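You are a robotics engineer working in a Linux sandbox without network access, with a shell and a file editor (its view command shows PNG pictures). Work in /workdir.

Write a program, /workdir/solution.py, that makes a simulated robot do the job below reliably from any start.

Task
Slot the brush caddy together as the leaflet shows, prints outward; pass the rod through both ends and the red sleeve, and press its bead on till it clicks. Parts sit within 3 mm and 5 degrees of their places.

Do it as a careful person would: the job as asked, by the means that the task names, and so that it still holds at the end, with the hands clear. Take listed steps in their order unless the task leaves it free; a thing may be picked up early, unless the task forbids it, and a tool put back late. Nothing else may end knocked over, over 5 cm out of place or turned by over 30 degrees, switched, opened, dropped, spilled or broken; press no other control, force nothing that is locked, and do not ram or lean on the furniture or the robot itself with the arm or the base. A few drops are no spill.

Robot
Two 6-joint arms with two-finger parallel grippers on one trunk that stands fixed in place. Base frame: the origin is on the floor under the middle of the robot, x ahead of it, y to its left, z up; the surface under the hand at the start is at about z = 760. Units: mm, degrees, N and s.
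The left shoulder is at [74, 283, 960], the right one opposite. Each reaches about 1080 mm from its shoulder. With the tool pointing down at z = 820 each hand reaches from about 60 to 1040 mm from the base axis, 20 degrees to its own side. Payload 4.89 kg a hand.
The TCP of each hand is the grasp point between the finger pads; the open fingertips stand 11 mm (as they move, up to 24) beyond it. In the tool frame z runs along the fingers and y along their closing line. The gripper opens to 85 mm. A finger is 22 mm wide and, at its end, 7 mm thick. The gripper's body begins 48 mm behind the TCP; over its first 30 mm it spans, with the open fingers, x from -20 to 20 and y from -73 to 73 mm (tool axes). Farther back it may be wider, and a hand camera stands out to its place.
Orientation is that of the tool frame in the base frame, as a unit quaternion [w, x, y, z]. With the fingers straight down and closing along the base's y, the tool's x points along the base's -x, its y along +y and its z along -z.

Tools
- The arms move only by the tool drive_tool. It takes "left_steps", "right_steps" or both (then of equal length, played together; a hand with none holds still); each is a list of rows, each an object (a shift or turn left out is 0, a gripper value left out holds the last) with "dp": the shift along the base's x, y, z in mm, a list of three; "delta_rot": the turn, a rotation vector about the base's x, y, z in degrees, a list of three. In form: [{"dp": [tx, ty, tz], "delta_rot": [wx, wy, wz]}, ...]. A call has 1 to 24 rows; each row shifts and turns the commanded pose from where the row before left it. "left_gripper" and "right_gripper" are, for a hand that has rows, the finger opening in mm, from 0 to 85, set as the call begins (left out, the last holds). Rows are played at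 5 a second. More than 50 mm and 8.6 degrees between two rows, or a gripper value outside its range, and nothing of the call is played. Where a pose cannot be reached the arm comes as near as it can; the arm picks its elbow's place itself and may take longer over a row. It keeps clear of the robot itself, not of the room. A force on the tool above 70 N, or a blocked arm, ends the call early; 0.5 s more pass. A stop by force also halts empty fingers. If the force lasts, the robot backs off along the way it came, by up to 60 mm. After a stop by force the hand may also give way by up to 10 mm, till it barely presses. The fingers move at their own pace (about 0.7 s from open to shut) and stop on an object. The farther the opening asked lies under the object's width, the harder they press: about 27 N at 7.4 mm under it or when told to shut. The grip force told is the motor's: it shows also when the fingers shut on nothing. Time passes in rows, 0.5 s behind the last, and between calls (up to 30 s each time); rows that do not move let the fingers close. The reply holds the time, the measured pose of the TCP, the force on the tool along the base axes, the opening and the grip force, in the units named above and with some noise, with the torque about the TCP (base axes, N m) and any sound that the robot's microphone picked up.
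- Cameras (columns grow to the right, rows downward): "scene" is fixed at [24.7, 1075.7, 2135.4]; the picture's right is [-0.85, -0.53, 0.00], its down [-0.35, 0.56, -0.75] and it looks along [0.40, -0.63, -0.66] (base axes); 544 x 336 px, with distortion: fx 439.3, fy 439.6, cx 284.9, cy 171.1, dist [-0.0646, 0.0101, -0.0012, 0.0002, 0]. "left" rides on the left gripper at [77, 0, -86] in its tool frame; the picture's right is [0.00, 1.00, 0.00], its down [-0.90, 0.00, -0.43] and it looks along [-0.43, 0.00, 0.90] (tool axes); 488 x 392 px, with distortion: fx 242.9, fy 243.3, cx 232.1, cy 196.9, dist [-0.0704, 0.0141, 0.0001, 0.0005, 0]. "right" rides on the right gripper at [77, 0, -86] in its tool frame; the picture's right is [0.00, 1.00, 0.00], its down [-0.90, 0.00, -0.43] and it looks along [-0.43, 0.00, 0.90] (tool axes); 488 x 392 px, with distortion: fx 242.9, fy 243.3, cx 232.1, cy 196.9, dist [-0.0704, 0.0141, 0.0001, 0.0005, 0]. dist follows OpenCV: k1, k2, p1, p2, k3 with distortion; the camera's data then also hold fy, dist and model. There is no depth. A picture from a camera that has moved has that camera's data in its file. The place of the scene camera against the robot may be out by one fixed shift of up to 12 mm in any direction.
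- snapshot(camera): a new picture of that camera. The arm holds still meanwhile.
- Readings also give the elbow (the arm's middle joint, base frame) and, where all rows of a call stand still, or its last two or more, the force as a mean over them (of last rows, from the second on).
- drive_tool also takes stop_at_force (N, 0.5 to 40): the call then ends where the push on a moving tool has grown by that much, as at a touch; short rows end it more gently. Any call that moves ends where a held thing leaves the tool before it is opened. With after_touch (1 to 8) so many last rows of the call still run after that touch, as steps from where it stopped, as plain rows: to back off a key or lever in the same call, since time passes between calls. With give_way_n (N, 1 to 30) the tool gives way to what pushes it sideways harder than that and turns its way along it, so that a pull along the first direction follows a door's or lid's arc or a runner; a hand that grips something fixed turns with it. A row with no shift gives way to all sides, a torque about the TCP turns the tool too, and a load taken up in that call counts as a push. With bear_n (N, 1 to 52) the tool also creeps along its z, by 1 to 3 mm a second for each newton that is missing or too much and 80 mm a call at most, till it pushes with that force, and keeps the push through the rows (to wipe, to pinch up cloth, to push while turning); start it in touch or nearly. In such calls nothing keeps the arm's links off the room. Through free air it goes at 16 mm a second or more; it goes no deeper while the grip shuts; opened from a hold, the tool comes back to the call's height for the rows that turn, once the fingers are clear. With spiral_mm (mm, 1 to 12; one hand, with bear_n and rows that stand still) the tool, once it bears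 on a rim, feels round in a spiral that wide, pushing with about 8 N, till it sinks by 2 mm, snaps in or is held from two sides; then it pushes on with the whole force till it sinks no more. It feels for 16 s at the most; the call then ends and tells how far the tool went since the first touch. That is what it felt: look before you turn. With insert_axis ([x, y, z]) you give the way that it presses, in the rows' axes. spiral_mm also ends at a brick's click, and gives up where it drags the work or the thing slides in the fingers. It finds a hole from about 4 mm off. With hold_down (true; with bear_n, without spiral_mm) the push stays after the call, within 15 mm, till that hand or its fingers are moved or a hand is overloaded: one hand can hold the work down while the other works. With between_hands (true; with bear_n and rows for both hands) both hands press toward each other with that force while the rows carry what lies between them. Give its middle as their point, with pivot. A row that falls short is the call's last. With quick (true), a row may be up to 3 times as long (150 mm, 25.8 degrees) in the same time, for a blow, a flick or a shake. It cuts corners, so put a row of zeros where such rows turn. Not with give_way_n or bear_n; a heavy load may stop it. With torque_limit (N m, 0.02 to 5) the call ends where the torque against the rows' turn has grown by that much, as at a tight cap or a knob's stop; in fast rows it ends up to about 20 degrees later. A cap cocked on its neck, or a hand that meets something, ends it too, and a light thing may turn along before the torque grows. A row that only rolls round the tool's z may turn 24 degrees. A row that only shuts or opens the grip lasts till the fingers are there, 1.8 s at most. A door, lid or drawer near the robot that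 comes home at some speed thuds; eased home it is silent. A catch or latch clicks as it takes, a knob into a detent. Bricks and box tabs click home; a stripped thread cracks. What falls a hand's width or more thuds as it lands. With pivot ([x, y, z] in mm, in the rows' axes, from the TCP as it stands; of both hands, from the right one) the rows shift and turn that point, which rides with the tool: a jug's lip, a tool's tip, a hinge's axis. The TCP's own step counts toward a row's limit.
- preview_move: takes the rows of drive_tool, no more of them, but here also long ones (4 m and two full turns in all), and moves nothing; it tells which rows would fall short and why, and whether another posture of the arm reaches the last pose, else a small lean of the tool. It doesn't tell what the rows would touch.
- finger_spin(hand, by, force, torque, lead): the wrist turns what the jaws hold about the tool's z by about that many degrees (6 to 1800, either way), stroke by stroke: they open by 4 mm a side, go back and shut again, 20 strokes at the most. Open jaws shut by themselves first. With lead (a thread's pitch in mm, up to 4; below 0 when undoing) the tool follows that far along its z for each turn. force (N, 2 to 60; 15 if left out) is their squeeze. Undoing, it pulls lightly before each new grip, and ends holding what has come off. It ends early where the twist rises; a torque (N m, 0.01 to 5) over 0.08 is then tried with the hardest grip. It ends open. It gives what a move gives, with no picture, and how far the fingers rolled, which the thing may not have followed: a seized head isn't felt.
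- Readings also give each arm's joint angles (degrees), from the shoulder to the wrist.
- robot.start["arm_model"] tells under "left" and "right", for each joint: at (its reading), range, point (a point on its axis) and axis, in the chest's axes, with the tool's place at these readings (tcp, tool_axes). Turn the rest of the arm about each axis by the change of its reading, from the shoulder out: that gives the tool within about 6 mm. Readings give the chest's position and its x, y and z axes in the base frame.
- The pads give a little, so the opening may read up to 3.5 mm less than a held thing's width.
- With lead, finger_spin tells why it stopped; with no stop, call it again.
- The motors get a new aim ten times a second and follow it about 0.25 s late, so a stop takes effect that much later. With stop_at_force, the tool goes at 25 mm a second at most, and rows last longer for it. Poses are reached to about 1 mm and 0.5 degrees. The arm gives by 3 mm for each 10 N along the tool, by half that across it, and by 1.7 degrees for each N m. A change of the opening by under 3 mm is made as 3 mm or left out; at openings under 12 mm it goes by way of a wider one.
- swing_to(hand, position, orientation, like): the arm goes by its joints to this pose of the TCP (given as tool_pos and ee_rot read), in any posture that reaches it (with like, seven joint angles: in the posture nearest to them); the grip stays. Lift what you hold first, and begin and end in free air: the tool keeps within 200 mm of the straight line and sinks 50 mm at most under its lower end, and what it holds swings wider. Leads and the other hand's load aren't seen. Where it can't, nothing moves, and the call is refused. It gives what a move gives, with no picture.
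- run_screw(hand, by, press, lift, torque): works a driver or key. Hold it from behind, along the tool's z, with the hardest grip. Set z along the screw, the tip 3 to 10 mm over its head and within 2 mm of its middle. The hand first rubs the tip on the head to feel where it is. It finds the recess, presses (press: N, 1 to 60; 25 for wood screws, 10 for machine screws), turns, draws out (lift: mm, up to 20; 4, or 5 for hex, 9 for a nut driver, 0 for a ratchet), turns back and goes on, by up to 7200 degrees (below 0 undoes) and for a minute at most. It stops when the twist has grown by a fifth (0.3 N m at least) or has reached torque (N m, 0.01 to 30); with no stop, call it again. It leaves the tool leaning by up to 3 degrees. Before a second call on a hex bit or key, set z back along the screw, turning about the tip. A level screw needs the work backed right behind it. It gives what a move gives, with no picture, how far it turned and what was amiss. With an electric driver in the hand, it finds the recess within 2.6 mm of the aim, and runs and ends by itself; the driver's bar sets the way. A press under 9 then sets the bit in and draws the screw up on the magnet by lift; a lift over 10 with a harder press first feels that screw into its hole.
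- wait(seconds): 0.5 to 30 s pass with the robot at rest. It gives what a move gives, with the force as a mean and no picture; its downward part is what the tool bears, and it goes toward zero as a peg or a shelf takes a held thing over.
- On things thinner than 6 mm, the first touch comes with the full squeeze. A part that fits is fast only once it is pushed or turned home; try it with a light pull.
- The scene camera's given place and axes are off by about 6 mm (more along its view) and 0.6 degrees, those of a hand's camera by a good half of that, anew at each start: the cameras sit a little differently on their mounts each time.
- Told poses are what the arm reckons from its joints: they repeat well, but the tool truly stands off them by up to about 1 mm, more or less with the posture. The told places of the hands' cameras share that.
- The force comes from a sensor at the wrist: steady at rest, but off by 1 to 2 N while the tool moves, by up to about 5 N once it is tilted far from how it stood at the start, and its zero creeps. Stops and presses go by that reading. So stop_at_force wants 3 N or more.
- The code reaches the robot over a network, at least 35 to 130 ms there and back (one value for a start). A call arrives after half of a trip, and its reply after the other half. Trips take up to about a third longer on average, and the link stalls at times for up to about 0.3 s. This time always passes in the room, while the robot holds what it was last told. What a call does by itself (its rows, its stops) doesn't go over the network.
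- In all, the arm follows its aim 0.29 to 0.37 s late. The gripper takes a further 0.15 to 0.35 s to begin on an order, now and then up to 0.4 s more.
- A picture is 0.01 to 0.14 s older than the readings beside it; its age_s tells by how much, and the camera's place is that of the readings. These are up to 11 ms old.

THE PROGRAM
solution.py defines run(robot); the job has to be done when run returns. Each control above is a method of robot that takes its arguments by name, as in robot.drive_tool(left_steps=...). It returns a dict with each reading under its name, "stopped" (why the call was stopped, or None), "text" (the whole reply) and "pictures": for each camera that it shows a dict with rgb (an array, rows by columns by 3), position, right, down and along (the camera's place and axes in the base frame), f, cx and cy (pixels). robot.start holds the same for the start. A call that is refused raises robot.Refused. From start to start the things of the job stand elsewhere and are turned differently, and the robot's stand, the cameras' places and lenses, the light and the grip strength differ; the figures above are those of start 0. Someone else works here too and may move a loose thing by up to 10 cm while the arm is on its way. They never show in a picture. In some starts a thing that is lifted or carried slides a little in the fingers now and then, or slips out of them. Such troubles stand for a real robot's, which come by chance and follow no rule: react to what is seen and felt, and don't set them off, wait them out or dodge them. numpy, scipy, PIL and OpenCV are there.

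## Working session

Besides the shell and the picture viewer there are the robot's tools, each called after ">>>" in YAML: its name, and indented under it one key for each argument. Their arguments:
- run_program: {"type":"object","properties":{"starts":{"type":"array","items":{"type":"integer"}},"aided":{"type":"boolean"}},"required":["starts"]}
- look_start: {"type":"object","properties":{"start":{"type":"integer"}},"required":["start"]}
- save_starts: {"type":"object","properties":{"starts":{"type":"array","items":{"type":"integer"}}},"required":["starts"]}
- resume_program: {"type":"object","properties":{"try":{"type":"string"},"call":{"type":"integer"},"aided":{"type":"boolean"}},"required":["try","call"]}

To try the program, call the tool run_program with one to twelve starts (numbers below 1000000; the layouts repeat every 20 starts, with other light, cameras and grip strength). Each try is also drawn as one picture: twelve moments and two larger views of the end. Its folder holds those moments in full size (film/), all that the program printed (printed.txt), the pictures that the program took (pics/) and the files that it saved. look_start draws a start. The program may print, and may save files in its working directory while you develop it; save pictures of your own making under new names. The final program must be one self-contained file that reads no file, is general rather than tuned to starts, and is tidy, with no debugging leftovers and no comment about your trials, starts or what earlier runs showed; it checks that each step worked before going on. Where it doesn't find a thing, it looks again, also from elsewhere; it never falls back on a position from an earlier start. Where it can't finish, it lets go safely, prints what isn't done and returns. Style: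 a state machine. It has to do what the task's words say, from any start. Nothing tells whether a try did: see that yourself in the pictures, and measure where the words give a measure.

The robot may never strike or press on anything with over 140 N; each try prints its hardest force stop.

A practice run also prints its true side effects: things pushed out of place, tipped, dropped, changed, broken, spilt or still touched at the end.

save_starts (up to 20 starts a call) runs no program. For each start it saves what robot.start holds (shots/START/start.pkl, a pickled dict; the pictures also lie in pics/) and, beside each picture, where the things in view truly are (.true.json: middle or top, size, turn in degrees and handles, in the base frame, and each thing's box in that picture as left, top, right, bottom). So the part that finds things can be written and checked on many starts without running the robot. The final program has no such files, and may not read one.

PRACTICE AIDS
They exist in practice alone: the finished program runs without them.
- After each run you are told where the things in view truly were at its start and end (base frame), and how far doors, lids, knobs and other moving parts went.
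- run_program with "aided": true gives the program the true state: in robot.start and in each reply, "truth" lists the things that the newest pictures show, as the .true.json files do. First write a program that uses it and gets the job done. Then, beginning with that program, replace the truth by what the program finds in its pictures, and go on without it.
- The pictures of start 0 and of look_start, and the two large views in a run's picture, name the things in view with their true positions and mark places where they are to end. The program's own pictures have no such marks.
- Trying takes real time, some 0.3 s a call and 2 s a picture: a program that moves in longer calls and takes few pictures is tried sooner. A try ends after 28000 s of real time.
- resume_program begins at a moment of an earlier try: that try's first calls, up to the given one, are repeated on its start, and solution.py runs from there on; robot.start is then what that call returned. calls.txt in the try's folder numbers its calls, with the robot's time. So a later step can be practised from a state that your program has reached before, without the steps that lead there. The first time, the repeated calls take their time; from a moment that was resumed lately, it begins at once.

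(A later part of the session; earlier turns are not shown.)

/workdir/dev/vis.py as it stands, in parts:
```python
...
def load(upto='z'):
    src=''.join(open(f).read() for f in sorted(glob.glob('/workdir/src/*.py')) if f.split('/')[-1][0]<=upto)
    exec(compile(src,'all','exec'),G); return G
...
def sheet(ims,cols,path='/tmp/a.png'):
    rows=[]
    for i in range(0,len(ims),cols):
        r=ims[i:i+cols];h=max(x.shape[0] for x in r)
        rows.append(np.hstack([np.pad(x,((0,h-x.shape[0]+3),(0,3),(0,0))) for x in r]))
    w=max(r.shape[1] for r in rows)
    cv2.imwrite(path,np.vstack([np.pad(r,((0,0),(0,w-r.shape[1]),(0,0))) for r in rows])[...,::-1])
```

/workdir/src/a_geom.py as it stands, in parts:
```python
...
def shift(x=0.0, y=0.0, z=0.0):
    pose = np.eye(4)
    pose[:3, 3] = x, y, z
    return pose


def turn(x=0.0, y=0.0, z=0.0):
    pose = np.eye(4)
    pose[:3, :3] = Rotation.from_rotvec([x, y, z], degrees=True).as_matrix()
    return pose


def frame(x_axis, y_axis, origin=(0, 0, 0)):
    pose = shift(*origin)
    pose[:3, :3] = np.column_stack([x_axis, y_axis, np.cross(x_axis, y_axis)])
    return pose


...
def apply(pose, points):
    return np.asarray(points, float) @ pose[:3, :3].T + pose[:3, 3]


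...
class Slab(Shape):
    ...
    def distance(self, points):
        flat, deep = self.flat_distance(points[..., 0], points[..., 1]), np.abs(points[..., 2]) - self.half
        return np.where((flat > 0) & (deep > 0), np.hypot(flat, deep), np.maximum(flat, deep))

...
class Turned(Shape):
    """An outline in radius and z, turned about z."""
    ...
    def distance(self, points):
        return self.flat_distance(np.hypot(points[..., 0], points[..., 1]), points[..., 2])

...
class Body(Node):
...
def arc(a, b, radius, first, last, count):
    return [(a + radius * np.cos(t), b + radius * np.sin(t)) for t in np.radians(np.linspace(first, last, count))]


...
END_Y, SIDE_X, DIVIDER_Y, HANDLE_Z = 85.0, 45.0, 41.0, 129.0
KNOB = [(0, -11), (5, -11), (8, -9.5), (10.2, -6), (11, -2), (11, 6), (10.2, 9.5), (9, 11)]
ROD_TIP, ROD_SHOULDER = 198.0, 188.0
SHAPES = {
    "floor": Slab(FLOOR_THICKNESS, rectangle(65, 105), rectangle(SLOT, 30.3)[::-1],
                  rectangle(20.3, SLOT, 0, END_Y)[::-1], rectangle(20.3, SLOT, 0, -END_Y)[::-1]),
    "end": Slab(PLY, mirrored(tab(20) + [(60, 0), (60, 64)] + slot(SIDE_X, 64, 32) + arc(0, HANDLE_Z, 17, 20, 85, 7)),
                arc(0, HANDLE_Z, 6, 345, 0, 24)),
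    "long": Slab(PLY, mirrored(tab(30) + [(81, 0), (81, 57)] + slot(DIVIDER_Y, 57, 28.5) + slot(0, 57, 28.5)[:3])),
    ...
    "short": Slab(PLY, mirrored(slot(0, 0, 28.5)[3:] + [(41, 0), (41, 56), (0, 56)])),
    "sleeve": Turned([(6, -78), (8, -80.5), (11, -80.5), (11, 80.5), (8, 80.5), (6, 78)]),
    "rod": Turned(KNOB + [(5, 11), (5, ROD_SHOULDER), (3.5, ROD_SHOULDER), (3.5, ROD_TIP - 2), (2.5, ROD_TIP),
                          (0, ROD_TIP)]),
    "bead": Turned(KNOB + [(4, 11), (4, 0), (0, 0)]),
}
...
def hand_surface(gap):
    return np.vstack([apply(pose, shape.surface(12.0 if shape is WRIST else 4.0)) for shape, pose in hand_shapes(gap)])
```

```bash
cd /workdir; cat src/b_vision.py; cat dev/vis.py; cat dev/base.py; cat dev/e5.py; cat dev/t3.py
```

```text
# ---------------------------------------------------------------------------------------------------------------------
# Fitting the shapes' edges to pictures

class View:
    """A picture, freed of its distortion, with the camera's pose and the hands that may block it."""

    MARGIN = 16

    def __init__(self, picture, camera, blockers=()):
        self.camera, self.blockers = camera, list(blockers)
        height, width = picture["rgb"].shape[:2]
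        self.focal = float(picture["f"])
        self.middle = np.array([picture["cx"], picture["cy"]]) + self.MARGIN
        given = np.array([[picture["f"], 0, picture["cx"]], [0, picture.get("fy", picture["f"]), picture["cy"]], [0, 0, 1]])
        ideal = np.array([[self.focal, 0, self.middle[0]], [0, self.focal, self.middle[1]], [0, 0, 1]])
        columns, rows = cv2.initUndistortRectifyMap(
            given, np.array(picture.get("dist", np.zeros(5)), float), None, ideal,
            (width + 2 * self.MARGIN, height + 2 * self.MARGIN), cv2.CV_32FC1)
        self.rgb = cv2.remap(picture["rgb"].astype(np.float32), columns, rows, cv2.INTER_CUBIC,
                             borderMode=cv2.BORDER_REPLICATE).clip(1, 255)
        self.valid = (columns > 4) & (columns < width - 5) & (rows > 4) & (rows < height - 5)

    def project(self, points):
        seen = apply(inverse(self.camera.pose), points)
        depth = np.maximum(seen[..., 2], 1.0)
        return self.focal * seen[..., :2] / depth[..., None] + self.middle, depth

    def shows(self, pixels):
        columns = np.clip(np.rint(pixels[..., 0]), 0, self.valid.shape[1] - 1).astype(int)
        rows = np.clip(np.rint(pixels[..., 1]), 0, self.valid.shape[0] - 1).astype(int)
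        return self.valid[rows, columns]

    def sample(self, pixels, image=None, interpolation=cv2.INTER_LINEAR):
        return cv2.remap(self.rgb if image is None else image, pixels.astype(np.float32), None, interpolation,
                         borderMode=cv2.BORDER_REPLICATE)

    def unblocked(self, points, others=()):
        """Whether each point is in the picture and not behind a hand or one of the other bodies."""
        eye = self.camera.pose[:3, 3]
        pixels, depth = self.project(points)
        clear = self.shows(pixels) & (depth > 30)
        for bodies, margin in ((self.blockers, 2.0), (others, 0.7)):
            for body in bodies:
                back = inverse(body.pose)
                clear[clear] = ~body.shape.hides(apply(back, points[clear]), apply(back, eye), margin, 2.5)
        return clear


class Contour:
    """The edges of one body that a view should show, and the picture's edges found next to them."""

    STEP = 0.5

    def __init__(self, view, body, others):
        self.view, self.body = view, body
        pose = body.pose
        eye = apply(inverse(pose), view.camera.pose[:3, 3])
        points, directions, outward = body.shape.edges(eye)
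        keep = view.unblocked(apply(pose, points), [other for other in others if other is not body])
        keep[keep] = ~body.shape.hides((points + 0.3 * outward)[keep], eye, -0.05, 0.5)
        points, directions = points[keep], directions[keep]
        pixels = view.project(apply(pose, points))[0]
        tangents = view.project(apply(pose, points + directions))[0] - pixels
        length = np.linalg.norm(tangents, axis=1)
        tangents = unit(tangents)
        normals = tangents[:, ::-1] * [1, -1]
        weights = np.minimum(length, 2.0) * np.where(self.crowded(pixels, tangents, normals), 0.12, 1.0)
        self.points, self.tangents, self.normals, self.weights = (a[::2] for a in (points, tangents, normals, weights))
        self.origins = pixels[::2]
        self.offsets = self.strengths = None

    @staticmethod
    def crowded(pixels, tangents, normals):
        """Edges that run so close beside another that the picture blurs them together."""
        crowded = np.zeros(len(pixels), bool)
        a, b = cKDTree(pixels).query_pairs(3.2, output_type="ndarray").T
        apart = np.abs(np.sum((pixels[b] - pixels[a]) * normals[a], 1))
        beside = (apart > 0.6) & (apart < 2.8) & (np.abs(np.sum(tangents[a] * tangents[b], 1)) > 0.95)
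        crowded[a[beside]] = crowded[b[beside]] = True
        return crowded

    def search(self, reach):
        """Find up to three changes of colour across each edge point, within reach pixels."""
        across = np.arange(-reach - 1.5, reach + 1.6, self.STEP)
        line = self.origins[:, None] + across[:, None] * self.normals[:, None]
        colours = sum(self.view.sample(line + along * self.tangents[:, None], interpolation=cv2.INTER_CUBIC)
                      for along in (-1.2, 0, 1.2)) / 3
        change = np.linalg.norm(colours[:, 3:] + colours[:, 2:-1] - colours[:, 1:-2] - colours[:, :-3], axis=2) / 2
        places = (across[1:-2] + across[2:-1]) / 2
        before, here, after = change[:, :-2], change[:, 1:-1], change[:, 2:]
        peaks = np.where((here >= before) & (here > after), here, 0)
        exact = places[1:-1] + self.STEP * (after - before) / np.maximum(4 * here - 2 * before - 2 * after, 1e-6)
        best = np.argsort(-peaks, axis=1)[:, :3]
        self.offsets = np.take_along_axis(exact, best, 1)
        self.strengths = np.clip((np.take_along_axis(peaks, best, 1) - 4) / 12, 0, 1)

    def residuals(self, tolerance):
        """For each point the way to the likeliest found edge, the trust in it, and its rate for a move of the point."""
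        world = apply(self.body.pose, self.points)
        pixels, depth = self.view.project(world)
        misses = self.offsets - np.sum((pixels - self.origins) * self.normals, 1)[:, None]
        trust = self.strengths / (1 + (misses / tolerance) ** 2) ** 2
        best = trust.argmax(1)[:, None]
        rates = np.column_stack([self.view.focal * self.normals, -np.sum(self.normals * (pixels - self.view.middle), 1)])
        rates = rates @ self.view.camera.pose[:3, :3].T / depth[:, None]
        return np.take_along_axis(misses, best, 1)[:, 0], np.take_along_axis(trust, best, 1)[:, 0], rates, world


def contours(views, bodies, others, reach):
    found = [Contour(view, body, list(bodies) + list(others)) for view in views for body in bodies]
    found = [contour for contour in found if len(contour.points) > 2]
    for contour in found:
        contour.search(reach)
    return found


def fit(views, bodies, freedom, others=(), reaches=(6, 3, 2)):
    """Adjust the nodes in freedom, each within its six standard deviations, till the bodies' edges match the views."""
    columns = {node: slice(6 * i, 6 * i + 6) for i, node in enumerate(freedom)}
    stiffness = 1 / np.maximum(np.concatenate(list(freedom.values())), 1e-4) ** 2
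    found = []
    for reach in reaches:
        found = contours(views, bodies, others, reach)
        for tolerance in np.geomspace(0.7 * reach, max(0.8, 0.25 * reach), 5):
            normal = np.diag(stiffness)
            pull = -stiffness * np.concatenate([node.correction for node in freedom])
            for contour in found:
                misses, trust, rates, world = contour.residuals(tolerance)
                jacobian = np.zeros((len(misses), len(stiffness)))
                for chain, sign in ((contour.body.chain(), 1), (contour.view.camera.chain(), -1)):
                    for node in filter(columns.__contains__, chain):
                        pose = node.pose
                        moments = np.radians(np.cross(world - pose[:3, 3], rates))
                        jacobian[:, columns[node]] += sign * np.hstack([rates @ pose[:3, :3], moments @ pose[:3, :3]])
                weighted = jacobian.T * (trust * contour.weights / tolerance ** 2)
                normal += weighted @ jacobian
                pull += weighted @ misses
            step = np.linalg.solve(normal, pull)
            for node, part in columns.items():
                node.correction = node.correction + step[part]
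    return found


def support(found, body, view=None):
    """The share of a body's visible edges that the pictures bear out, and their length in pixels."""
    mine = [c for c in found if c.body is body and view in (None, c.view)]
    length = sum(c.weights.sum() for c in mine)
    return sum(c.residuals(1.5)[1] @ c.weights for c in mine) / max(length, 1e-9), 2 * length


import sys,pickle,numpy as np,cv2,glob
G={}
def load(upto='z'):
    src=''.join(open(f).read() for f in sorted(glob.glob('/workdir/src/*.py')) if f.split('/')[-1][0]<=upto)
    exec(compile(src,'all','exec'),G); return G
def overlay(view,found,sc=3,crop=None,gain=1.0):
    im=cv2.resize(np.clip(view.rgb*gain,0,255).astype(np.uint8),None,fx=sc,fy=sc,interpolation=cv2.INTER_CUBIC)
    allp=[]
    for c in found:
        if c.view is not view: continue
        px=view.project(G['apply'](c.body.pose,c.points))[0]; m,t,_,_=c.residuals(1.5); allp.append(px)
        for p,tt,w in zip(px,t,c.weights):
            col=(0,255,0) if tt>.5 else (255,0,255)
            if w<.3: col=(0,160,255)
            cv2.circle(im,tuple(np.round(((p+.5)*sc-.5)).astype(int)),1 if sc>=3 else 0,col,-1)
    if crop and allp:
        a=np.vstack(allp);lo=np.maximum(a.min(0)-crop,0)*sc;hi=(a.max(0)+crop)*sc
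        im=im[int(lo[1]):int(hi[1]),int(lo[0]):int(hi[0])]
    return np.ascontiguousarray(im[::-1,::-1])
def sheet(ims,cols,path='/tmp/a.png'):
    rows=[]
    for i in range(0,len(ims),cols):
        r=ims[i:i+cols];h=max(x.shape[0] for x in r)
        rows.append(np.hstack([np.pad(x,((0,h-x.shape[0]+3),(0,3),(0,0))) for x in r]))
    w=max(r.shape[1] for r in rows)
    cv2.imwrite(path,np.vstack([np.pad(r,((0,0),(0,w-r.shape[1]),(0,0))) for r in rows])[...,::-1])
import numpy as np, pickle, cv2, time
from scipy.spatial.transform import Rotation as Rot
DOWN=np.diag([-1.,1,-1])
def rz(a): return Rot.from_euler('z',a,degrees=True).as_matrix()
def ry(a): return Rot.from_euler('y',a,degrees=True).as_matrix()
def rx(a): return Rot.from_euler('x',a,degrees=True).as_matrix()
class B:
    def __init__(s,robot):
        s.r=robot; s.last=robot.start; s.log=[]
    def pose(s,h):
        q=s.last[h+'_ee_rot']
        return np.array(s.last[h+'_tool_pos'],float),Rot.from_quat([q[1],q[2],q[3],q[0]]).as_matrix()
    def upd(s,r):
        s.last={**s.last,**r}; return r
    def go(s,h,p=None,R=None,grip=None,step=40,**kw):
        p0,R0=s.pose(h)
        p=p0 if p is None else np.array(p,float); R=R0 if R is None else R
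        w=Rot.from_matrix(R@R0.T).as_rotvec(degrees=True)
        n=int(max(1,np.ceil(np.linalg.norm(p-p0)/step),np.ceil(np.linalg.norm(w)/8)))
        rows=[{'dp':((p-p0)/n).tolist(),'delta_rot':(w/n).tolist()}]*n
        while rows:
            a={h+'_steps':rows[:24],**kw}
            if grip is not None: a[h+'_gripper']=grip
            r=s.upd(s.r.drive_tool(**a)); rows=rows[24:]
            if r['stopped']: print('STOP',r['stopped']); break
        p1,R1=s.pose(h)
        print(h,'go',np.round(p,1),'err',np.round(p1-p,1),np.round(Rot.from_matrix(R1@R.T).as_rotvec(degrees=True),2),'F',r[h+'_wrist_force'],'gap',r[h+'_finger_gap'],r[h+'_finger_force'],'t',r['time'],r[h+'_joint angles'])
        return r
    def snap(s,cam,tag=''):
        r=s.r.snapshot(camera=cam); s.upd(r)
        s.log.append(dict(tag=tag,cam=cam,pic=r['pictures'][cam],rd={k:v for k,v in s.last.items() if k not in('pictures','arm_model')}))
        return r
    def look(s,h,target,dist,R,tag=''):
        along=R@np.array([-0.43,0,0.903]); c=np.array(target)-dist*along
        s.go(h,c-R@np.array([77,0,-86.]),R); return s.snap(h,tag)
    def save(s): pickle.dump(s.log,open('log.pkl','wb'))
def run(robot):
    b=B(robot)
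    T=lambda tilt,yaw=0: rz(yaw)@ry(-tilt)@DOWN
    b.go('right',[450,-250,1120])
    b.go('left',[640,100,1100],T(0,0),grip=6)
    b.look('right',[640,100,1170],300,T(64.5,90),'gx')
    b.go('left',[640,100,1100],T(0,90))
    b.snap('right','gy6')
    b.go('left',grip=16);b.go('left');b.snap('right','gy16')
    b.go('left',grip=30);b.go('left');b.snap('right','gy30')
    b.go('left',grip=85);b.go('left');b.snap('right','gy85')
    b.go('right',[560,-200,1120],T(0,0))
    b.go('left',[640,225,1040],T(0,-90),grip=26)
    b.go('left',[640,225,948]); b.go('left',grip=0); b.go('left');b.go('left',[640,225,1040],step=15)
    b.go('left',[640,100,1200],T(0,-90))
    b.look('right',[640,80,1060],130,T(64.5,90),'edge')
    b.go('left',[640,100,1200],T(0,-60));b.snap('right','edge')
    b.go('left',[640,100,1200],T(0,0));b.snap('right','edge')
    b.save()
src=open('dev/t2.py').read().split('from scipy.optimize')[0]; exec(src)
fr.update({b:[.5,.5,.5,.3,.3,.3] for k,b in B.items() if k!='floor'});fr[B['rod']]=[1,1,3,1,1,0]
found=fit(V,list(B.values()),fr,reaches=(3,2))
def rectv(v,T,ur,vr,sc,outl=(),gain=1.2):
    U,W=np.meshgrid(np.arange(ur[0],ur[1],1/sc),np.arange(vr[1],vr[0],-1/sc))
    im=np.clip(v.sample(v.project(apply(T,np.stack([U,W,0*U],-1)))[0],interpolation=cv2.INTER_CUBIC)*gain,0,255).astype(np.uint8)
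    for o in outl:
        o=np.array(o,float)
        for a,b in zip(o,np.roll(o,-1,0)):
            for t in np.linspace(0,1,max(2,int(np.linalg.norm(b-a)*1.2))):
                p=a+(b-a)*t;cv2.circle(im,(int(round((p[0]-ur[0])*sc)),int(round((vr[1]-p[1])*sc))),1,(0,255,0),-1)
    for a in np.arange(np.ceil(ur[0]/5)*5,ur[1],5): cv2.putText(im,str(int(a)),(int((a-ur[0])*sc)-8,12),0,.35,(255,255,0));cv2.line(im,(int((a-ur[0])*sc),14),(int((a-ur[0])*sc),22),(255,255,0))
    for b in np.arange(np.ceil(vr[0]/5)*5,vr[1],5): cv2.putText(im,'-'+str(int(b)),(0,int((vr[1]-b)*sc)+4),0,.35,(255,255,0))
    return im
def turned(v,b,ur,sc=14):
    T=b.pose;e=apply(inverse(T),v.camera.pose[:3,3]);n=unit([e[0],e[1],0]);o=b.shape.outlines[0]
    return rectv(v,T@frame(Z,np.cross(n,Z)),ur,(-14,14),sc,[o[:,::-1],o[:,::-1]*[1,-1]])
if __name__=='__main__':
  ims=[turned(V[6],B['rod'],(170,205)),turned(V[7],B['rod'],(-16,20)),turned(V[13],B['bead'],(-16,16)),turned(V[6],B['sleeve'],(65,90))]
  ims+=[rectv(V[10],B['sleeve'].pose@shift(0,0,80.5),(-14,14),(-14,14),14,[arc(0,0,r,0,360,30) for r in (6,8,11)],1.8),
  rectv(V[3],B['sleeve'].pose@shift(0,0,80.5),(-14,14),(-14,14),14,[arc(0,0,r,0,360,30) for r in (6,8,11)],1.8),
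  rectv(V[15],B['bead'].pose@shift(0,0,11),(-14,14),(-14,14),14,[arc(0,0,r,0,360,30) for r in (4,9)],2),
  rectv(V[10],B['rod'].pose@frame(Z,Y),(175,205),(-14,14),14,[],1.2)]
  o=SHAPES['end'].outlines
  ims+=[rectv(V[16],B['e2'].pose@shift(0,0,-3),(-65,65),(0,150),5,o),rectv(V[12],B['e1'].pose@shift(0,0,3),(-65,65),(0,150),5,o),rectv(V[0],B['e2'].pose@shift(0,0,3),(-65,65),(0,150),5,o)]
  print({k:b.correction for k,b in B.items()})
  sheet(ims,4)
```

View /workdir/start0/pics/000_scene.png

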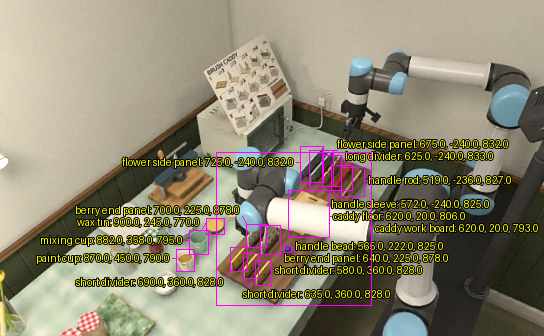

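View /workdir/start0/pics/000_right.png

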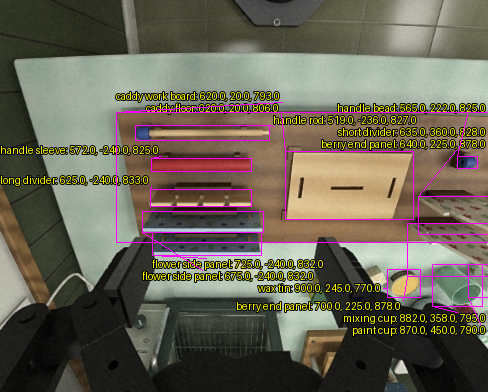

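```bash
cd /workdir; for r in runs/*; do echo $r $(ls $r/pics/*.png | wc -l); done; cat dev/mont.py; ls runs/002_start0/pics/*.png; ls shots/0 shots/0/pics; cat shots/0/pics/*right*.true.json | head -c 2500; cat dev/t2.py
```

```text
runs/002_start0 14
runs/003_start0 20
runs/004_start0 25
runs/005_start0 4
runs/006_start0 11
import sys,pickle,numpy as np
from PIL import Image,ImageDraw
# mont.py run idx,idx scale cols [rot]
L=pickle.load(open(sys.argv[1]+'/log.pkl','rb'))
idx=[int(i) for i in sys.argv[2].split(',')] if sys.argv[2]!='all' else range(len(L))
sc=float(sys.argv[3]); cols=int(sys.argv[4]); rot=len(sys.argv)>5
ims=[]
for i in idx:
    im=Image.fromarray(L[i]['pic']['rgb'])
    if rot: im=im.rotate(180)
    im=im.resize((int(im.width*sc),int(im.height*sc)),Image.LANCZOS); ImageDraw.Draw(im).text((3,3),f"{i} {L[i]['tag']}",fill=(255,255,0)); ims.append(im)
w=max(i.width for i in ims);h=max(i.height for i in ims)
W=Image.new('RGB',(w*cols,h*((len(ims)+cols-1)//cols)))
for k,im in enumerate(ims): W.paste(im,((k%cols)*w,(k//cols)*h))
W.save('/tmp/a.png')
runs/002_start0/pics/000_left.png
runs/002_start0/pics/000_right.png
runs/002_start0/pics/000_scene.png
runs/002_start0/pics/003_right.png
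runs/002_start0/pics/006_right.png
runs/002_start0/pics/008_right.png
runs/002_start0/pics/010_right.png
runs/002_start0/pics/012_right.png
runs/002_start0/pics/014_right.png
runs/002_start0/pics/017_right.png
runs/002_start0/pics/019_right.png
runs/002_start0/pics/021_right.png
runs/002_start0/pics/024_right.png
runs/002_start0/pics/026_right.png
shots/0:
pics
start.pkl

shots/0/pics:
000_left.json
000_left.png
000_left.true.json
000_right.json
000_right.png
000_right.true.json
000_scene.json
000_scene.png
000_scene.true.json
{"time_s": 0.0, "things": [{"name": "berry end panel", "centre": [700.0, 225.0, 878.0], "size": [120.0, 6.0, 156.0], "yaw": -90.0, "tilt": 0, "foot_top_z": [800.0, 956.0], "box": [407, 223, 494, 276]}, {"name": "berry end panel", "centre": [640.0, 225.0, 878.0], "size": [120.0, 6.0, 156.0], "yaw": -90.0, "tilt": 0, "foot_top_z": [800.0, 956.0], "box": [418, 196, 494, 234]}, {"name": "long divider", "centre": [625.0, -240.0, 833.0], "size": [162.0, 6.0, 67.0], "yaw": -90.0, "tilt": 0, "foot_top_z": [800.0, 867.0], "box": [150, 189, 251, 206]}, {"name": "flower side panel", "centre": [725.0, -240.0, 832.0], "size": [204.0, 6.0, 64.0], "yaw": -90.0, "tilt": 0, "foot_top_z": [800.0, 864.0], "box": [152, 232, 261, 255]}, {"name": "flower side panel", "centre": [675.0, -240.0, 832.0], "size": [204.0, 6.0, 64.0], "yaw": -90.0, "tilt": 0, "foot_top_z": [800.0, 864.0], "box": [142, 211, 263, 232]}, {"name": "short divider", "centre": [690.0, 360.0, 828.0], "size": [82.0, 6.0, 56.0], "yaw": -90.0, "tilt": 0, "foot_top_z": [800.0, 856.0]}, {"name": "short divider", "centre": [635.0, 360.0, 828.0], "size": [82.0, 6.0, 56.0], "yaw": -90.0, "tilt": 0, "foot_top_z": [800.0, 856.0], "box": [488, 192, 494, 198]}, {"name": "short divider", "centre": [580.0, 360.0, 828.0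], "size": [82.0, 6.0, 56.0], "yaw": -90.0, "tilt": 0, "foot_top_z": [800.0, 856.0]}, {"name": "handle sleeve", "centre": [572.0, -240.0, 825.0], "size": [22.0, 22.0, 161.0], "yaw": 5.0, "tilt": 90, "foot_top_z": [814.0, 836.0], "box": [151, 158, 251, 171]}, {"name": "handle rod", "centre": [519.0, -236.0, 827.0], "size": [22.0, 22.0, 209.0], "yaw": 180.0, "tilt": 90, "foot_top_z": [814.0, 840.0], "box": [135, 125, 269, 140]}, {"name": "handle bead", "centre": [565.0, 222.0, 825.0], "size": [22.0, 22.0, 22.0], "yaw": 91.0, "tilt": 90, "foot_top_z": [814.0, 836.0], "box": [457, 156, 477, 168]}, {"name": "mixing cup", "centre": [882.0, 358.0, 795.0], "size": [68.0, 66.0, 70.0], "yaw": -90.0, "tilt": 0, "foot_top_z": [760.0, 830.0], "box": [432, 264, 482, 306]}, {"name": "paint cup", "centre": [870.0, 450.0, 790.0], "size": [64.0, 62.0, 60.0], "yaw": -90.0, "tilt": 0, "foot_top_z": [760.0, 820.0], "box": [468, 264, 493, 297]}, {"name": "caddy floor", "centre": [620.0, 20.0, 806.0], "size": [210.0, 130.0, 12.0], "yaw": -90.0, "tilt": 0, "foot_top_z": [800.0, 812.0], "box": [285, 151, 413, 219]}, {"name": "caddy work board", "centre": [620.0, 20.0, 793.0], "size": [800.0, 260.0, 66.0], "yaw": -90.0, "tilt": 0, "foimport sys,time; sys.path.insert(0,'dev')
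from vis import *
globals().update(load('b'))
np.set_printoptions(precision=2,suppress=True,linewidth=160)
def tp(rd,h):
    q=rd[h+'_ee_rot'];T=shift(*rd[h+'_tool_pos']);T[:3,:3]=Rotation.from_quat([*q[1:],q[0]]).as_matrix();return T
def cp(p):
    T=shift(*p['position']);T[:3,:3]=Rotation.from_matrix(np.column_stack([p['right'],p['down'],p['along']])).as_matrix();return T
L=pickle.load(open('runs/003_start0/log.pkl','rb'))+[e for i,e in enumerate(pickle.load(open('runs/004_start0/log.pkl','rb'))) if i in (0,1,7,8)]
nom={h:inverse(tp(e['rd'],h))@cp(e['pic']) for h in ('left','right') for e in L if e['cam']==h}
mount={h:Node(np.eye(4)) for h in nom}
class Link(Node):
    def __init__(s,local,parent,shared): s.local=local;s.parent=parent;s.shared=shared
    correction=property(lambda s:s.shared.correction)
def mk(e):
    h=e['cam'];tool=Node(cp(e['pic'])@inverse(nom[h]));cam=Node(nom[h],tool);cam.h=h
    v=View(e['pic'],cam,[Body(s,p,tool) for s,p in hand_shapes(e['rd'][h+'_finger_gap'],False)]);v.tool=tool;return v
V=[mk(e) for e in L]
P=frame(-Y,Z)
B={'floor':Body(SHAPES['floor'],shift(620,20,806))}
for n,k,p in [('e1','end',(640,225,810)),('e2','end',(700,225,810)),('l','long',(625,-240,810)),('s1','side',(675,-240,800)),('s2','side',(725,-240,800)),('d1','short',(580,360,800)),('d2','short',(635,360,800)),('d3','short',(690,360,800))]:
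    B[n]=Body(SHAPES[k],shift(*p)@P)
B['sleeve']=Body(SHAPES['sleeve'],shift(572,-240,825)@turn(x=-90))
B['rod']=Body(SHAPES['rod'],shift(519,-329.5,825)@turn(x=-90))
B['bead']=Body(SHAPES['bead'],shift(565,222,825)@turn(x=90))
for v in V: v.camera.correction=np.array([-.5,0,-5.5,.2,0,0]) if v.camera.h=='right' else np.array([2.,0,2,-.3,0,0])
fr={v.camera:[3,3,3,.5,.5,.5] for v in V}
found=fit(V,list(B.values()),fr,reaches=(14,8,4,2))
from scipy.optimize import least_squares
for it in range(2):
  found=contours(V,list(B.values()),[],2)
  for v in V:
    cs=[c for c in found if c.view is v]
    W=[];Tg=[];N=[];Wt=[]
    for c in cs:
        m,t,_,w=c.residuals(1.2);px=v.project(w)[0];W.append(w);Tg.append(px+m[:,None]*c.normals);N.append(c.normals);Wt.append(t*c.weights)
    W,Tg,N,Wt=map(np.concatenate,(W,Tg,N,Wt));base=v.tool.pose@v.camera.local
    def res(x):
        s=apply(inverse(base@shift(*x[:3])@turn(*x[3:6])),W);n=s[:,:2]/s[:,2:];px=v.focal*(1+x[6]/100)*n*(1+x[9]/100*np.sum(n*n,1,keepdims=True))+v.middle+x[7:9]
        return np.sum((px-Tg)*N,1)*np.sqrt(Wt)
    r0=least_squares(lambda x:res(np.r_[x,0,0,0,0]),v.camera.correction,loss='soft_l1',f_scale=.5)
    r=least_squares(res,np.r_[v.camera.correction,0,0,0,0],loss='soft_l1',f_scale=.5)
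    print(v.camera.h[0],r0.x,round(r0.cost),'|',r.x,round(r.cost),round(Wt.sum()))
  break
```

```bash
cd /workdir; python dev/mont.py runs/002_start0 all 0.9 4 r
```

```text
(no output)
```

View /tmp/a.png

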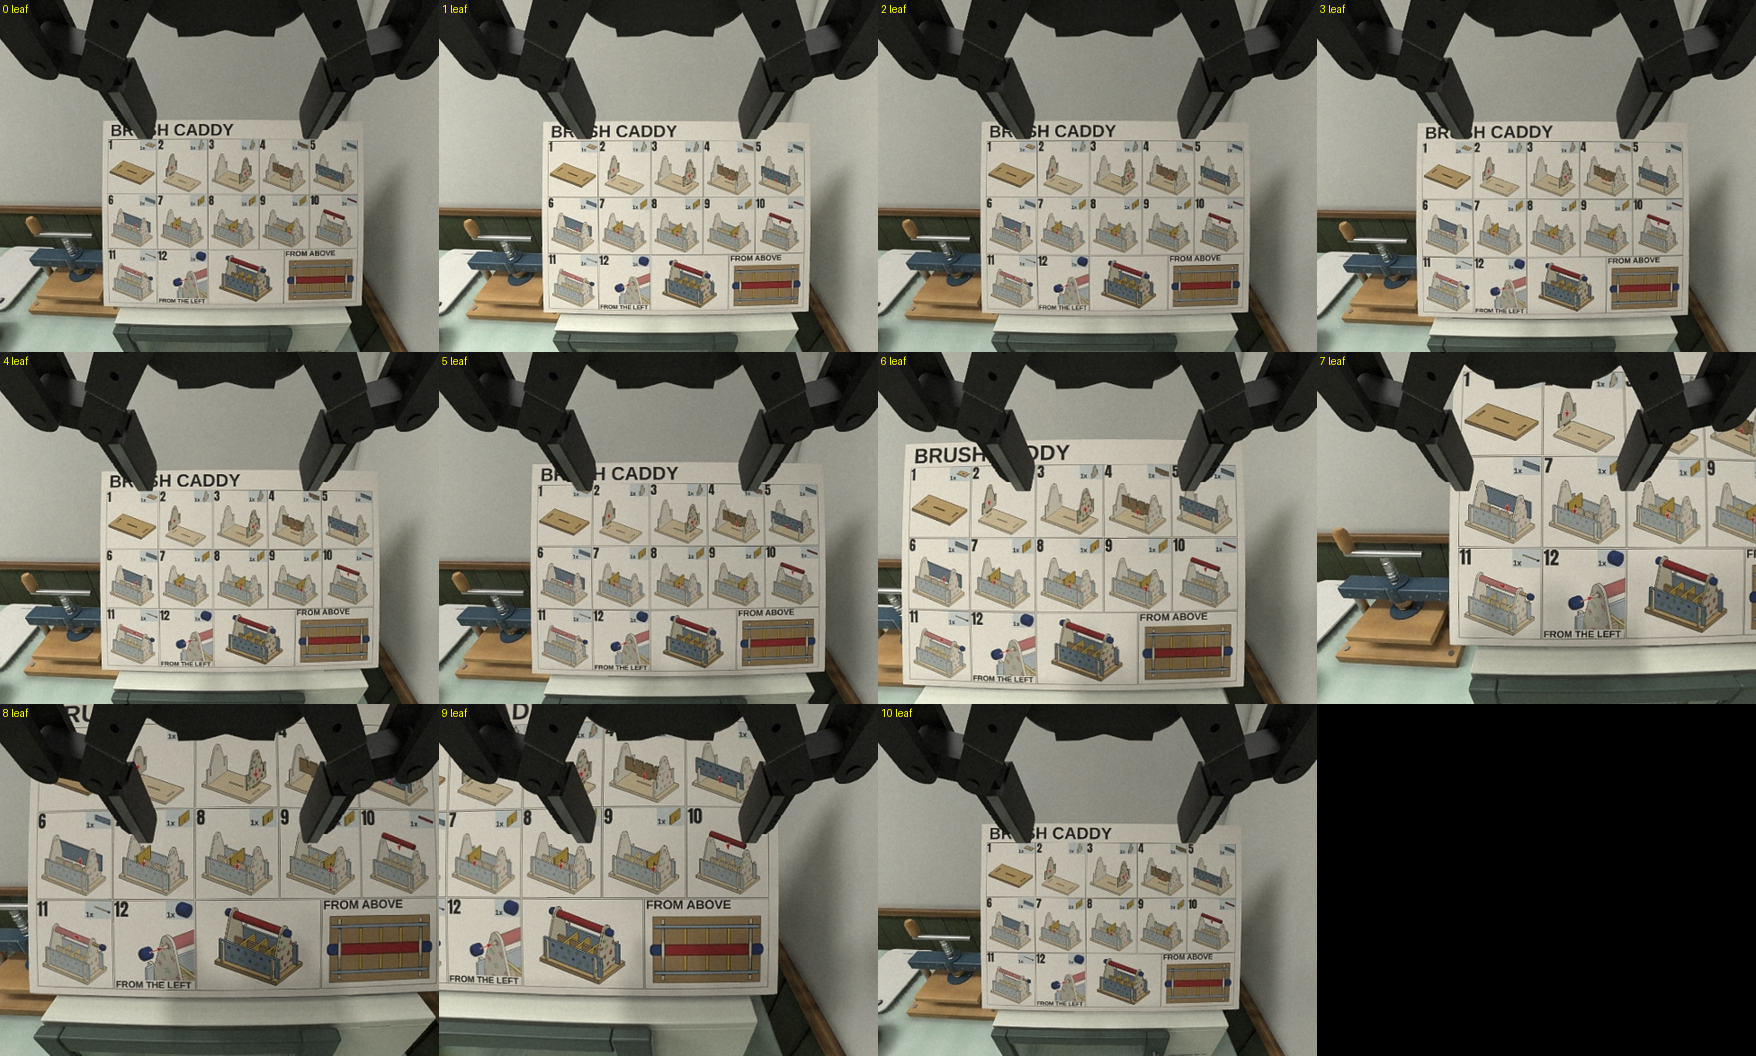

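```bash
cd /workdir; python dev/mont.py runs/003_start0 0,1,2,3,5,6,8,9,11,12,13,16 1.0 4 r
```

```text
(no output)
```

View /tmp/a.png

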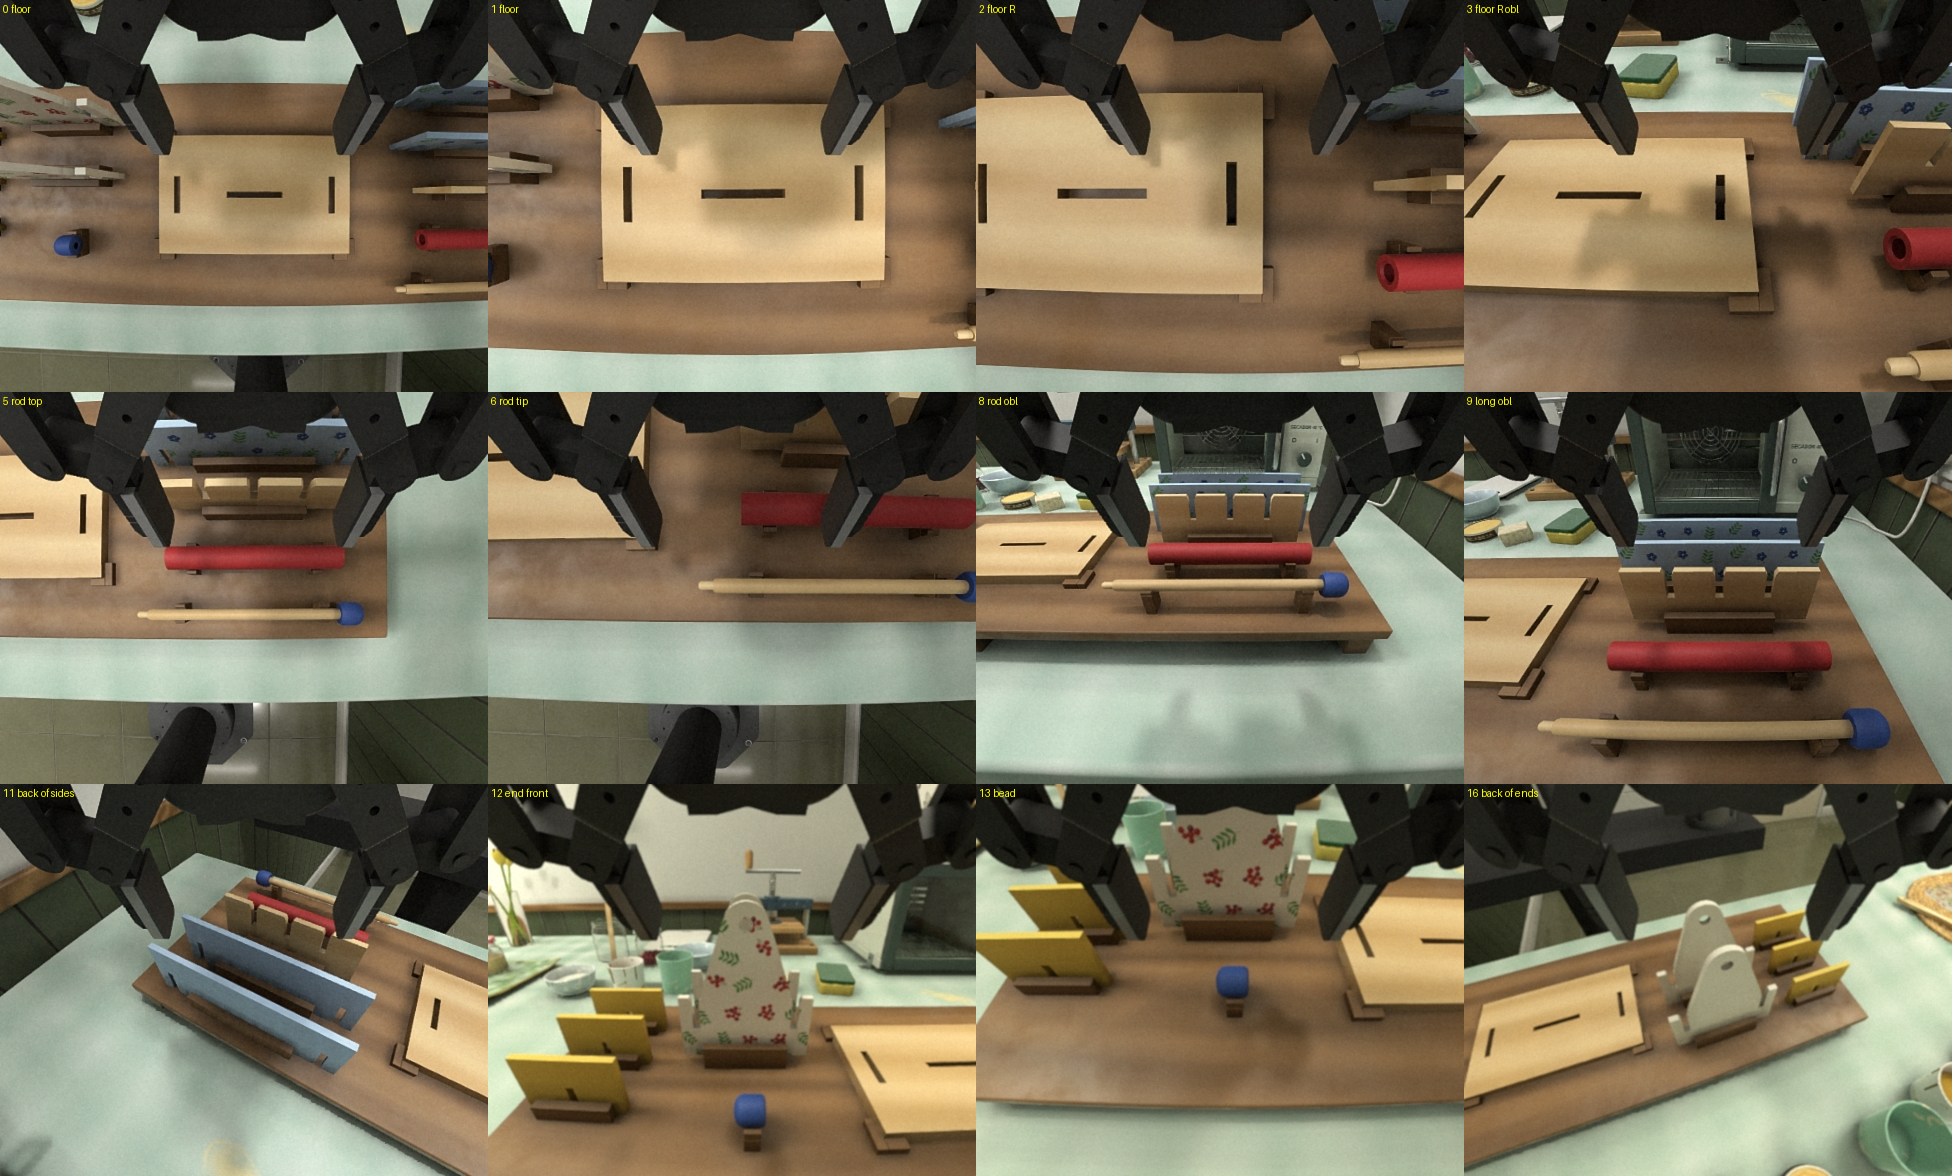

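```bash
cd /workdir; python - <<'E'
import re
s=open('src/a_geom.py').read()
s=s.replace('''                arc(0, HANDLE_Z, 6, 345, 0, 24)),''','''                arc(0, HANDLE_Z, 5.5, 345, 0, 24)),''')
s=s.replace('''Turned([(6, -78), (8, -80.5), (11, -80.5), (11, 80.5), (8, 80.5), (6, 78)])''','''Turned([(5.5, -78), (7.3, -80.5), (11, -80.5), (11, 80.5), (7.3, 80.5), (5.5, 78)])''')
s=s.replace('''Turned(KNOB + [(5, 11), (5, ROD_SHOULDER), (3.5, ROD_SHOULDER), (3.5, ROD_TIP - 2), (2.5, ROD_TIP),
                          (0, ROD_TIP)]),''','''Turned(KNOB + [(5, 11), (5, ROD_SHOULDER - 1.5), (3, ROD_SHOULDER), (3, ROD_TIP - 1.5), (1.8, ROD_TIP),
                          (0, ROD_TIP)]),''')
s=s.replace('''Turned(KNOB + [(4, 11), (4, 0), (0, 0)])''','''Turned(KNOB + [(4.3, 11), (3.2, 9.5), (3.2, 0), (0, 0)])''')
open('src/a_geom.py','w').write(s)
E
cat > dev/g1.py <<'E'
import sys; sys.path.insert(0,'dev')
from vis import *
globals().update(load('a'))
DOWN=turn(y=180)
att=lambda yaw,tilt: turn(z=yaw)@turn(y=-tilt)@DOWN
B={'floor':Body(SHAPES['floor'],shift(0,0,-6)),'eL':Body(SHAPES['end'],frame(-X,Z,(0,85,0))),'eR':Body(SHAPES['end'],frame(X,Z,(0,-85,0))),
'long':Body(SHAPES['long'],frame(Y,Z)),'sN':Body(SHAPES['side'],frame(-Y,Z,(-45,0,0))),'sF':Body(SHAPES['side'],frame(Y,Z,(45,0,0)))}
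def clr(T,gap,bodies):
    p=apply(T,hand_surface(gap)); d={k:b.distance(p).min() for k,b in bodies.items()}; k=min(d,key=d.get); return d[k],k
pad=np.array([(a,0,b) for a in np.arange(-10.5,11) for b in np.arange(-13,24)])
res=[]
for tilt in range(0,65,5):
  for gx in range(-36,-10,3):
    for gz in range(40,66,2):
      for up in (0,8,16):
        T=shift(gx,41,gz+up)@att(0,tilt)@shift(0,0,-24)   # fingertip middle at (gx,gz)
        s=Body(SHAPES['short'],frame(X,Z,(0,41,up)))
        area=(s.distance(apply(T,pad))<0).sum()
        if area<100: continue
        c,k=min(clr(T,6,B),clr(T,14,B))
        res.append((up,tilt,gx,gz,area,c,k))
for up in (0,8,16):
  for amin in (100,160,220,300):
    r=sorted([x for x in res if x[0]==up and x[4]>=amin],key=lambda x:-x[5])[:3]; print(up,amin,[(a[1:5],round(a[5],1),a[6]) for a in r])
o={k:B[k] for k in('eL','eR','floor')}
for tilt in(-15,-10,-5,0):
  print(tilt,[(gy,round(clr(shift(0,gy,35)@att(90,tilt)@shift(0,0,-24),14,o)[0],1)) for gy in(-10,0,10,15,20,25)])
E
python dev/g1.py
```

```text
0 100 [((35, -15, 52, np.int64(101)), np.float64(3.2), 'long'), ((35, -15, 50, np.int64(148)), np.float64(3.0), 'long'), ((30, -18, 50, np.int64(138)), np.float64(2.8), 'eL')]
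0 160 [((35, -15, 48, np.int64(200)), np.float64(2.4), 'sN'), ((30, -18, 48, np.int64(190)), np.float64(1.7), 'sN'), ((25, -21, 48, np.int64(180)), np.float64(1.3), 'sN')]
0 220 [((25, -21, 46, np.int64(227)), np.float64(1.0), 'sN'), ((30, -18, 46, np.int64(240)), np.float64(0.9), 'sN'), ((35, -15, 46, np.int64(255)), np.float64(0.8), 'sN')]
0 300 [((30, -15, 40, np.int64(393)), np.float64(0.3), 'eL'), ((30, -15, 42, np.int64(342)), np.float64(0.3), 'eL'), ((35, -15, 44, np.int64(308)), np.float64(0.1), 'sN')]
8 100 [((45, -12, 52, np.int64(120)), np.float64(7.4), 'sN'), ((40, -15, 52, np.int64(113)), np.float64(7.2), 'sN'), ((50, -12, 54, np.int64(102)), np.float64(6.8), 'sN')]
8 160 [((45, -12, 50, np.int64(171)), np.float64(6.0), 'sN'), ((40, -15, 50, np.int64(160)), np.float64(5.8), 'sN'), ((40, -12, 50, np.int64(160)), np.float64(5.4), 'eL')]
8 220 [((45, -12, 48, np.int64(231)), np.float64(4.5), 'sN'), ((35, -15, 46, np.int64(255)), np.float64(4.4), 'long'), ((40, -12, 46, np.int64(272)), np.float64(3.8), 'long')]
8 300 [((35, -15, 44, np.int64(308)), np.float64(3.2), 'long'), ((35, -15, 42, np.int64(361)), np.float64(3.0), 'long'), ((30, -18, 42, np.int64(342)), np.float64(2.8), 'eL')]
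16 100 [((50, -12, 54, np.int64(102)), np.float64(12.8), 'sN'), ((50, -12, 52, np.int64(146)), np.float64(11.3), 'sN'), ((55, -12, 54, np.int64(119)), np.float64(11.1), 'sN')]
16 160 [((50, -12, 50, np.int64(198)), np.float64(9.8), 'sN'), ((45, -15, 50, np.int64(171)), np.float64(9.5), 'sN'), ((55, -12, 52, np.int64(169)), np.float64(9.4), 'sN')]
16 220 [((45, -12, 48, np.int64(231)), np.float64(8.9), 'eL'), ((45, -12, 46, np.int64(297)), np.float64(8.4), 'eL'), ((50, -12, 48, np.int64(259)), np.float64(8.2), 'sN')]
16 300 [((45, -12, 44, np.int64(363)), np.float64(7.4), 'sN'), ((40, -15, 44, np.int64(330)), np.float64(7.2), 'sN'), ((50, -12, 46, np.int64(326)), np.float64(6.8), 'sN')]
-15 [(-10, np.float64(4.1)), (0, np.float64(-2.9)), (10, np.float64(-2.6)), (15, np.float64(-1.8)), (20, np.float64(-1.0)), (25, np.float64(-3.0))]
-10 [(-10, np.float64(13.0)), (0, np.float64(5.5)), (10, np.float64(-2.7)), (15, np.float64(-1.5)), (20, np.float64(-1.0)), (25, np.float64(-1.7))]
-5 [(-10, np.float64(3.5)), (0, np.float64(8.3)), (10, np.float64(6.1)), (15, np.float64(1.1)), (20, np.float64(-2.8)), (25, np.float64(-1.6))]
0 [(-10, np.float64(-0.1)), (0, np.float64(-2.0)), (10, np.float64(5.3)), (15, np.float64(9.4)), (20, np.float64(6.0)), (25, np.float64(1.0))]
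```

```bash
cd /workdir; python - <<'E'
import pickle,cv2,numpy as np
L=pickle.load(open('runs/003_start0/log.pkl','rb'))
def crop(i,x,y,w,h,sc):
    im=L[i]['pic']['rgb'][::-1,::-1][y:y+h,x:x+w]; return cv2.resize(np.clip(im*1.6,0,255).astype(np.uint8),None,fx=sc,fy=sc,interpolation=cv2.INTER_CUBIC)
import sys; sys.path.insert(0,'dev'); from vis import sheet
sheet([crop(13,215,160,80,90,5),crop(15,200,150,90,90,5),crop(14,200,150,90,90,5),crop(0,35,205,80,70,6),crop(9,120,230,280,150,3),crop(10,100,100,300,220,2.5)],4)
print([(i,e['tag']) for i,e in enumerate(L)])
E
head -20 runs/005_start0/calls.txt; ls -la --time-style=full-iso runs/005_start0 | head
```

```text
[(0, 'floor'), (1, 'floor'), (2, 'floor R'), (3, 'floor R obl'), (4, 'floor corner'), (5, 'rod top'), (6, 'rod tip'), (7, 'rod head'), (8, 'rod obl'), (9, 'long obl'), (10, 'sleeve end'), (11, 'back of sides'), (12, 'end front'), (13, 'bead'), (14, 'short'), (15, 'bead hole'), (16, 'back of ends')]
1 2.1 s drive_tool
2 3.7 s wait
3 4.8 s drive_tool
4 5.7 s drive_tool
5 6.7 s drive_tool
6 7.7 s drive_tool
7 8.6 s drive_tool
8 9.6 s drive_tool
9 10.5 s drive_tool
10 11.5 s drive_tool
11 12.5 s drive_tool
12 13.5 s drive_tool
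13 14.4 s drive_tool
14 15.4 s drive_tool
15 16.3 s drive_tool
16 17.3 s drive_tool
17 18.2 s drive_tool
18 19.2 s drive_tool
19 20.2 s drive_tool
20 21.2 s drive_tool
total 1244
drwxr-xr-x 4 agent agent    4096 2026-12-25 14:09:52.584993353 +0000 .
drwxr-xr-x 7 agent agent    4096 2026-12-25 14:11:27.248996813 +0000 ..
-rw-r--r-- 1 agent agent    1090 1970-01-01 00:00:00.000000000 +0000 calls.txt
drwxr-xr-x 2 agent agent    4096 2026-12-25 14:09:52.576993353 +0000 film
-rw-r--r-- 1 agent agent 1240050 1970-01-01 00:00:00.000000000 +0000 film.png
drwxr-xr-x 2 agent agent    4096 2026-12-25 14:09:45.512615833 +0000 pics
-rw-r--r-- 1 agent agent    7176 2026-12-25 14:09:45.875362331 +0000 printed.txt
-rw-r--r-- 1 agent agent    2949 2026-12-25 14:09:05.351270057 +0000 solution.py
```

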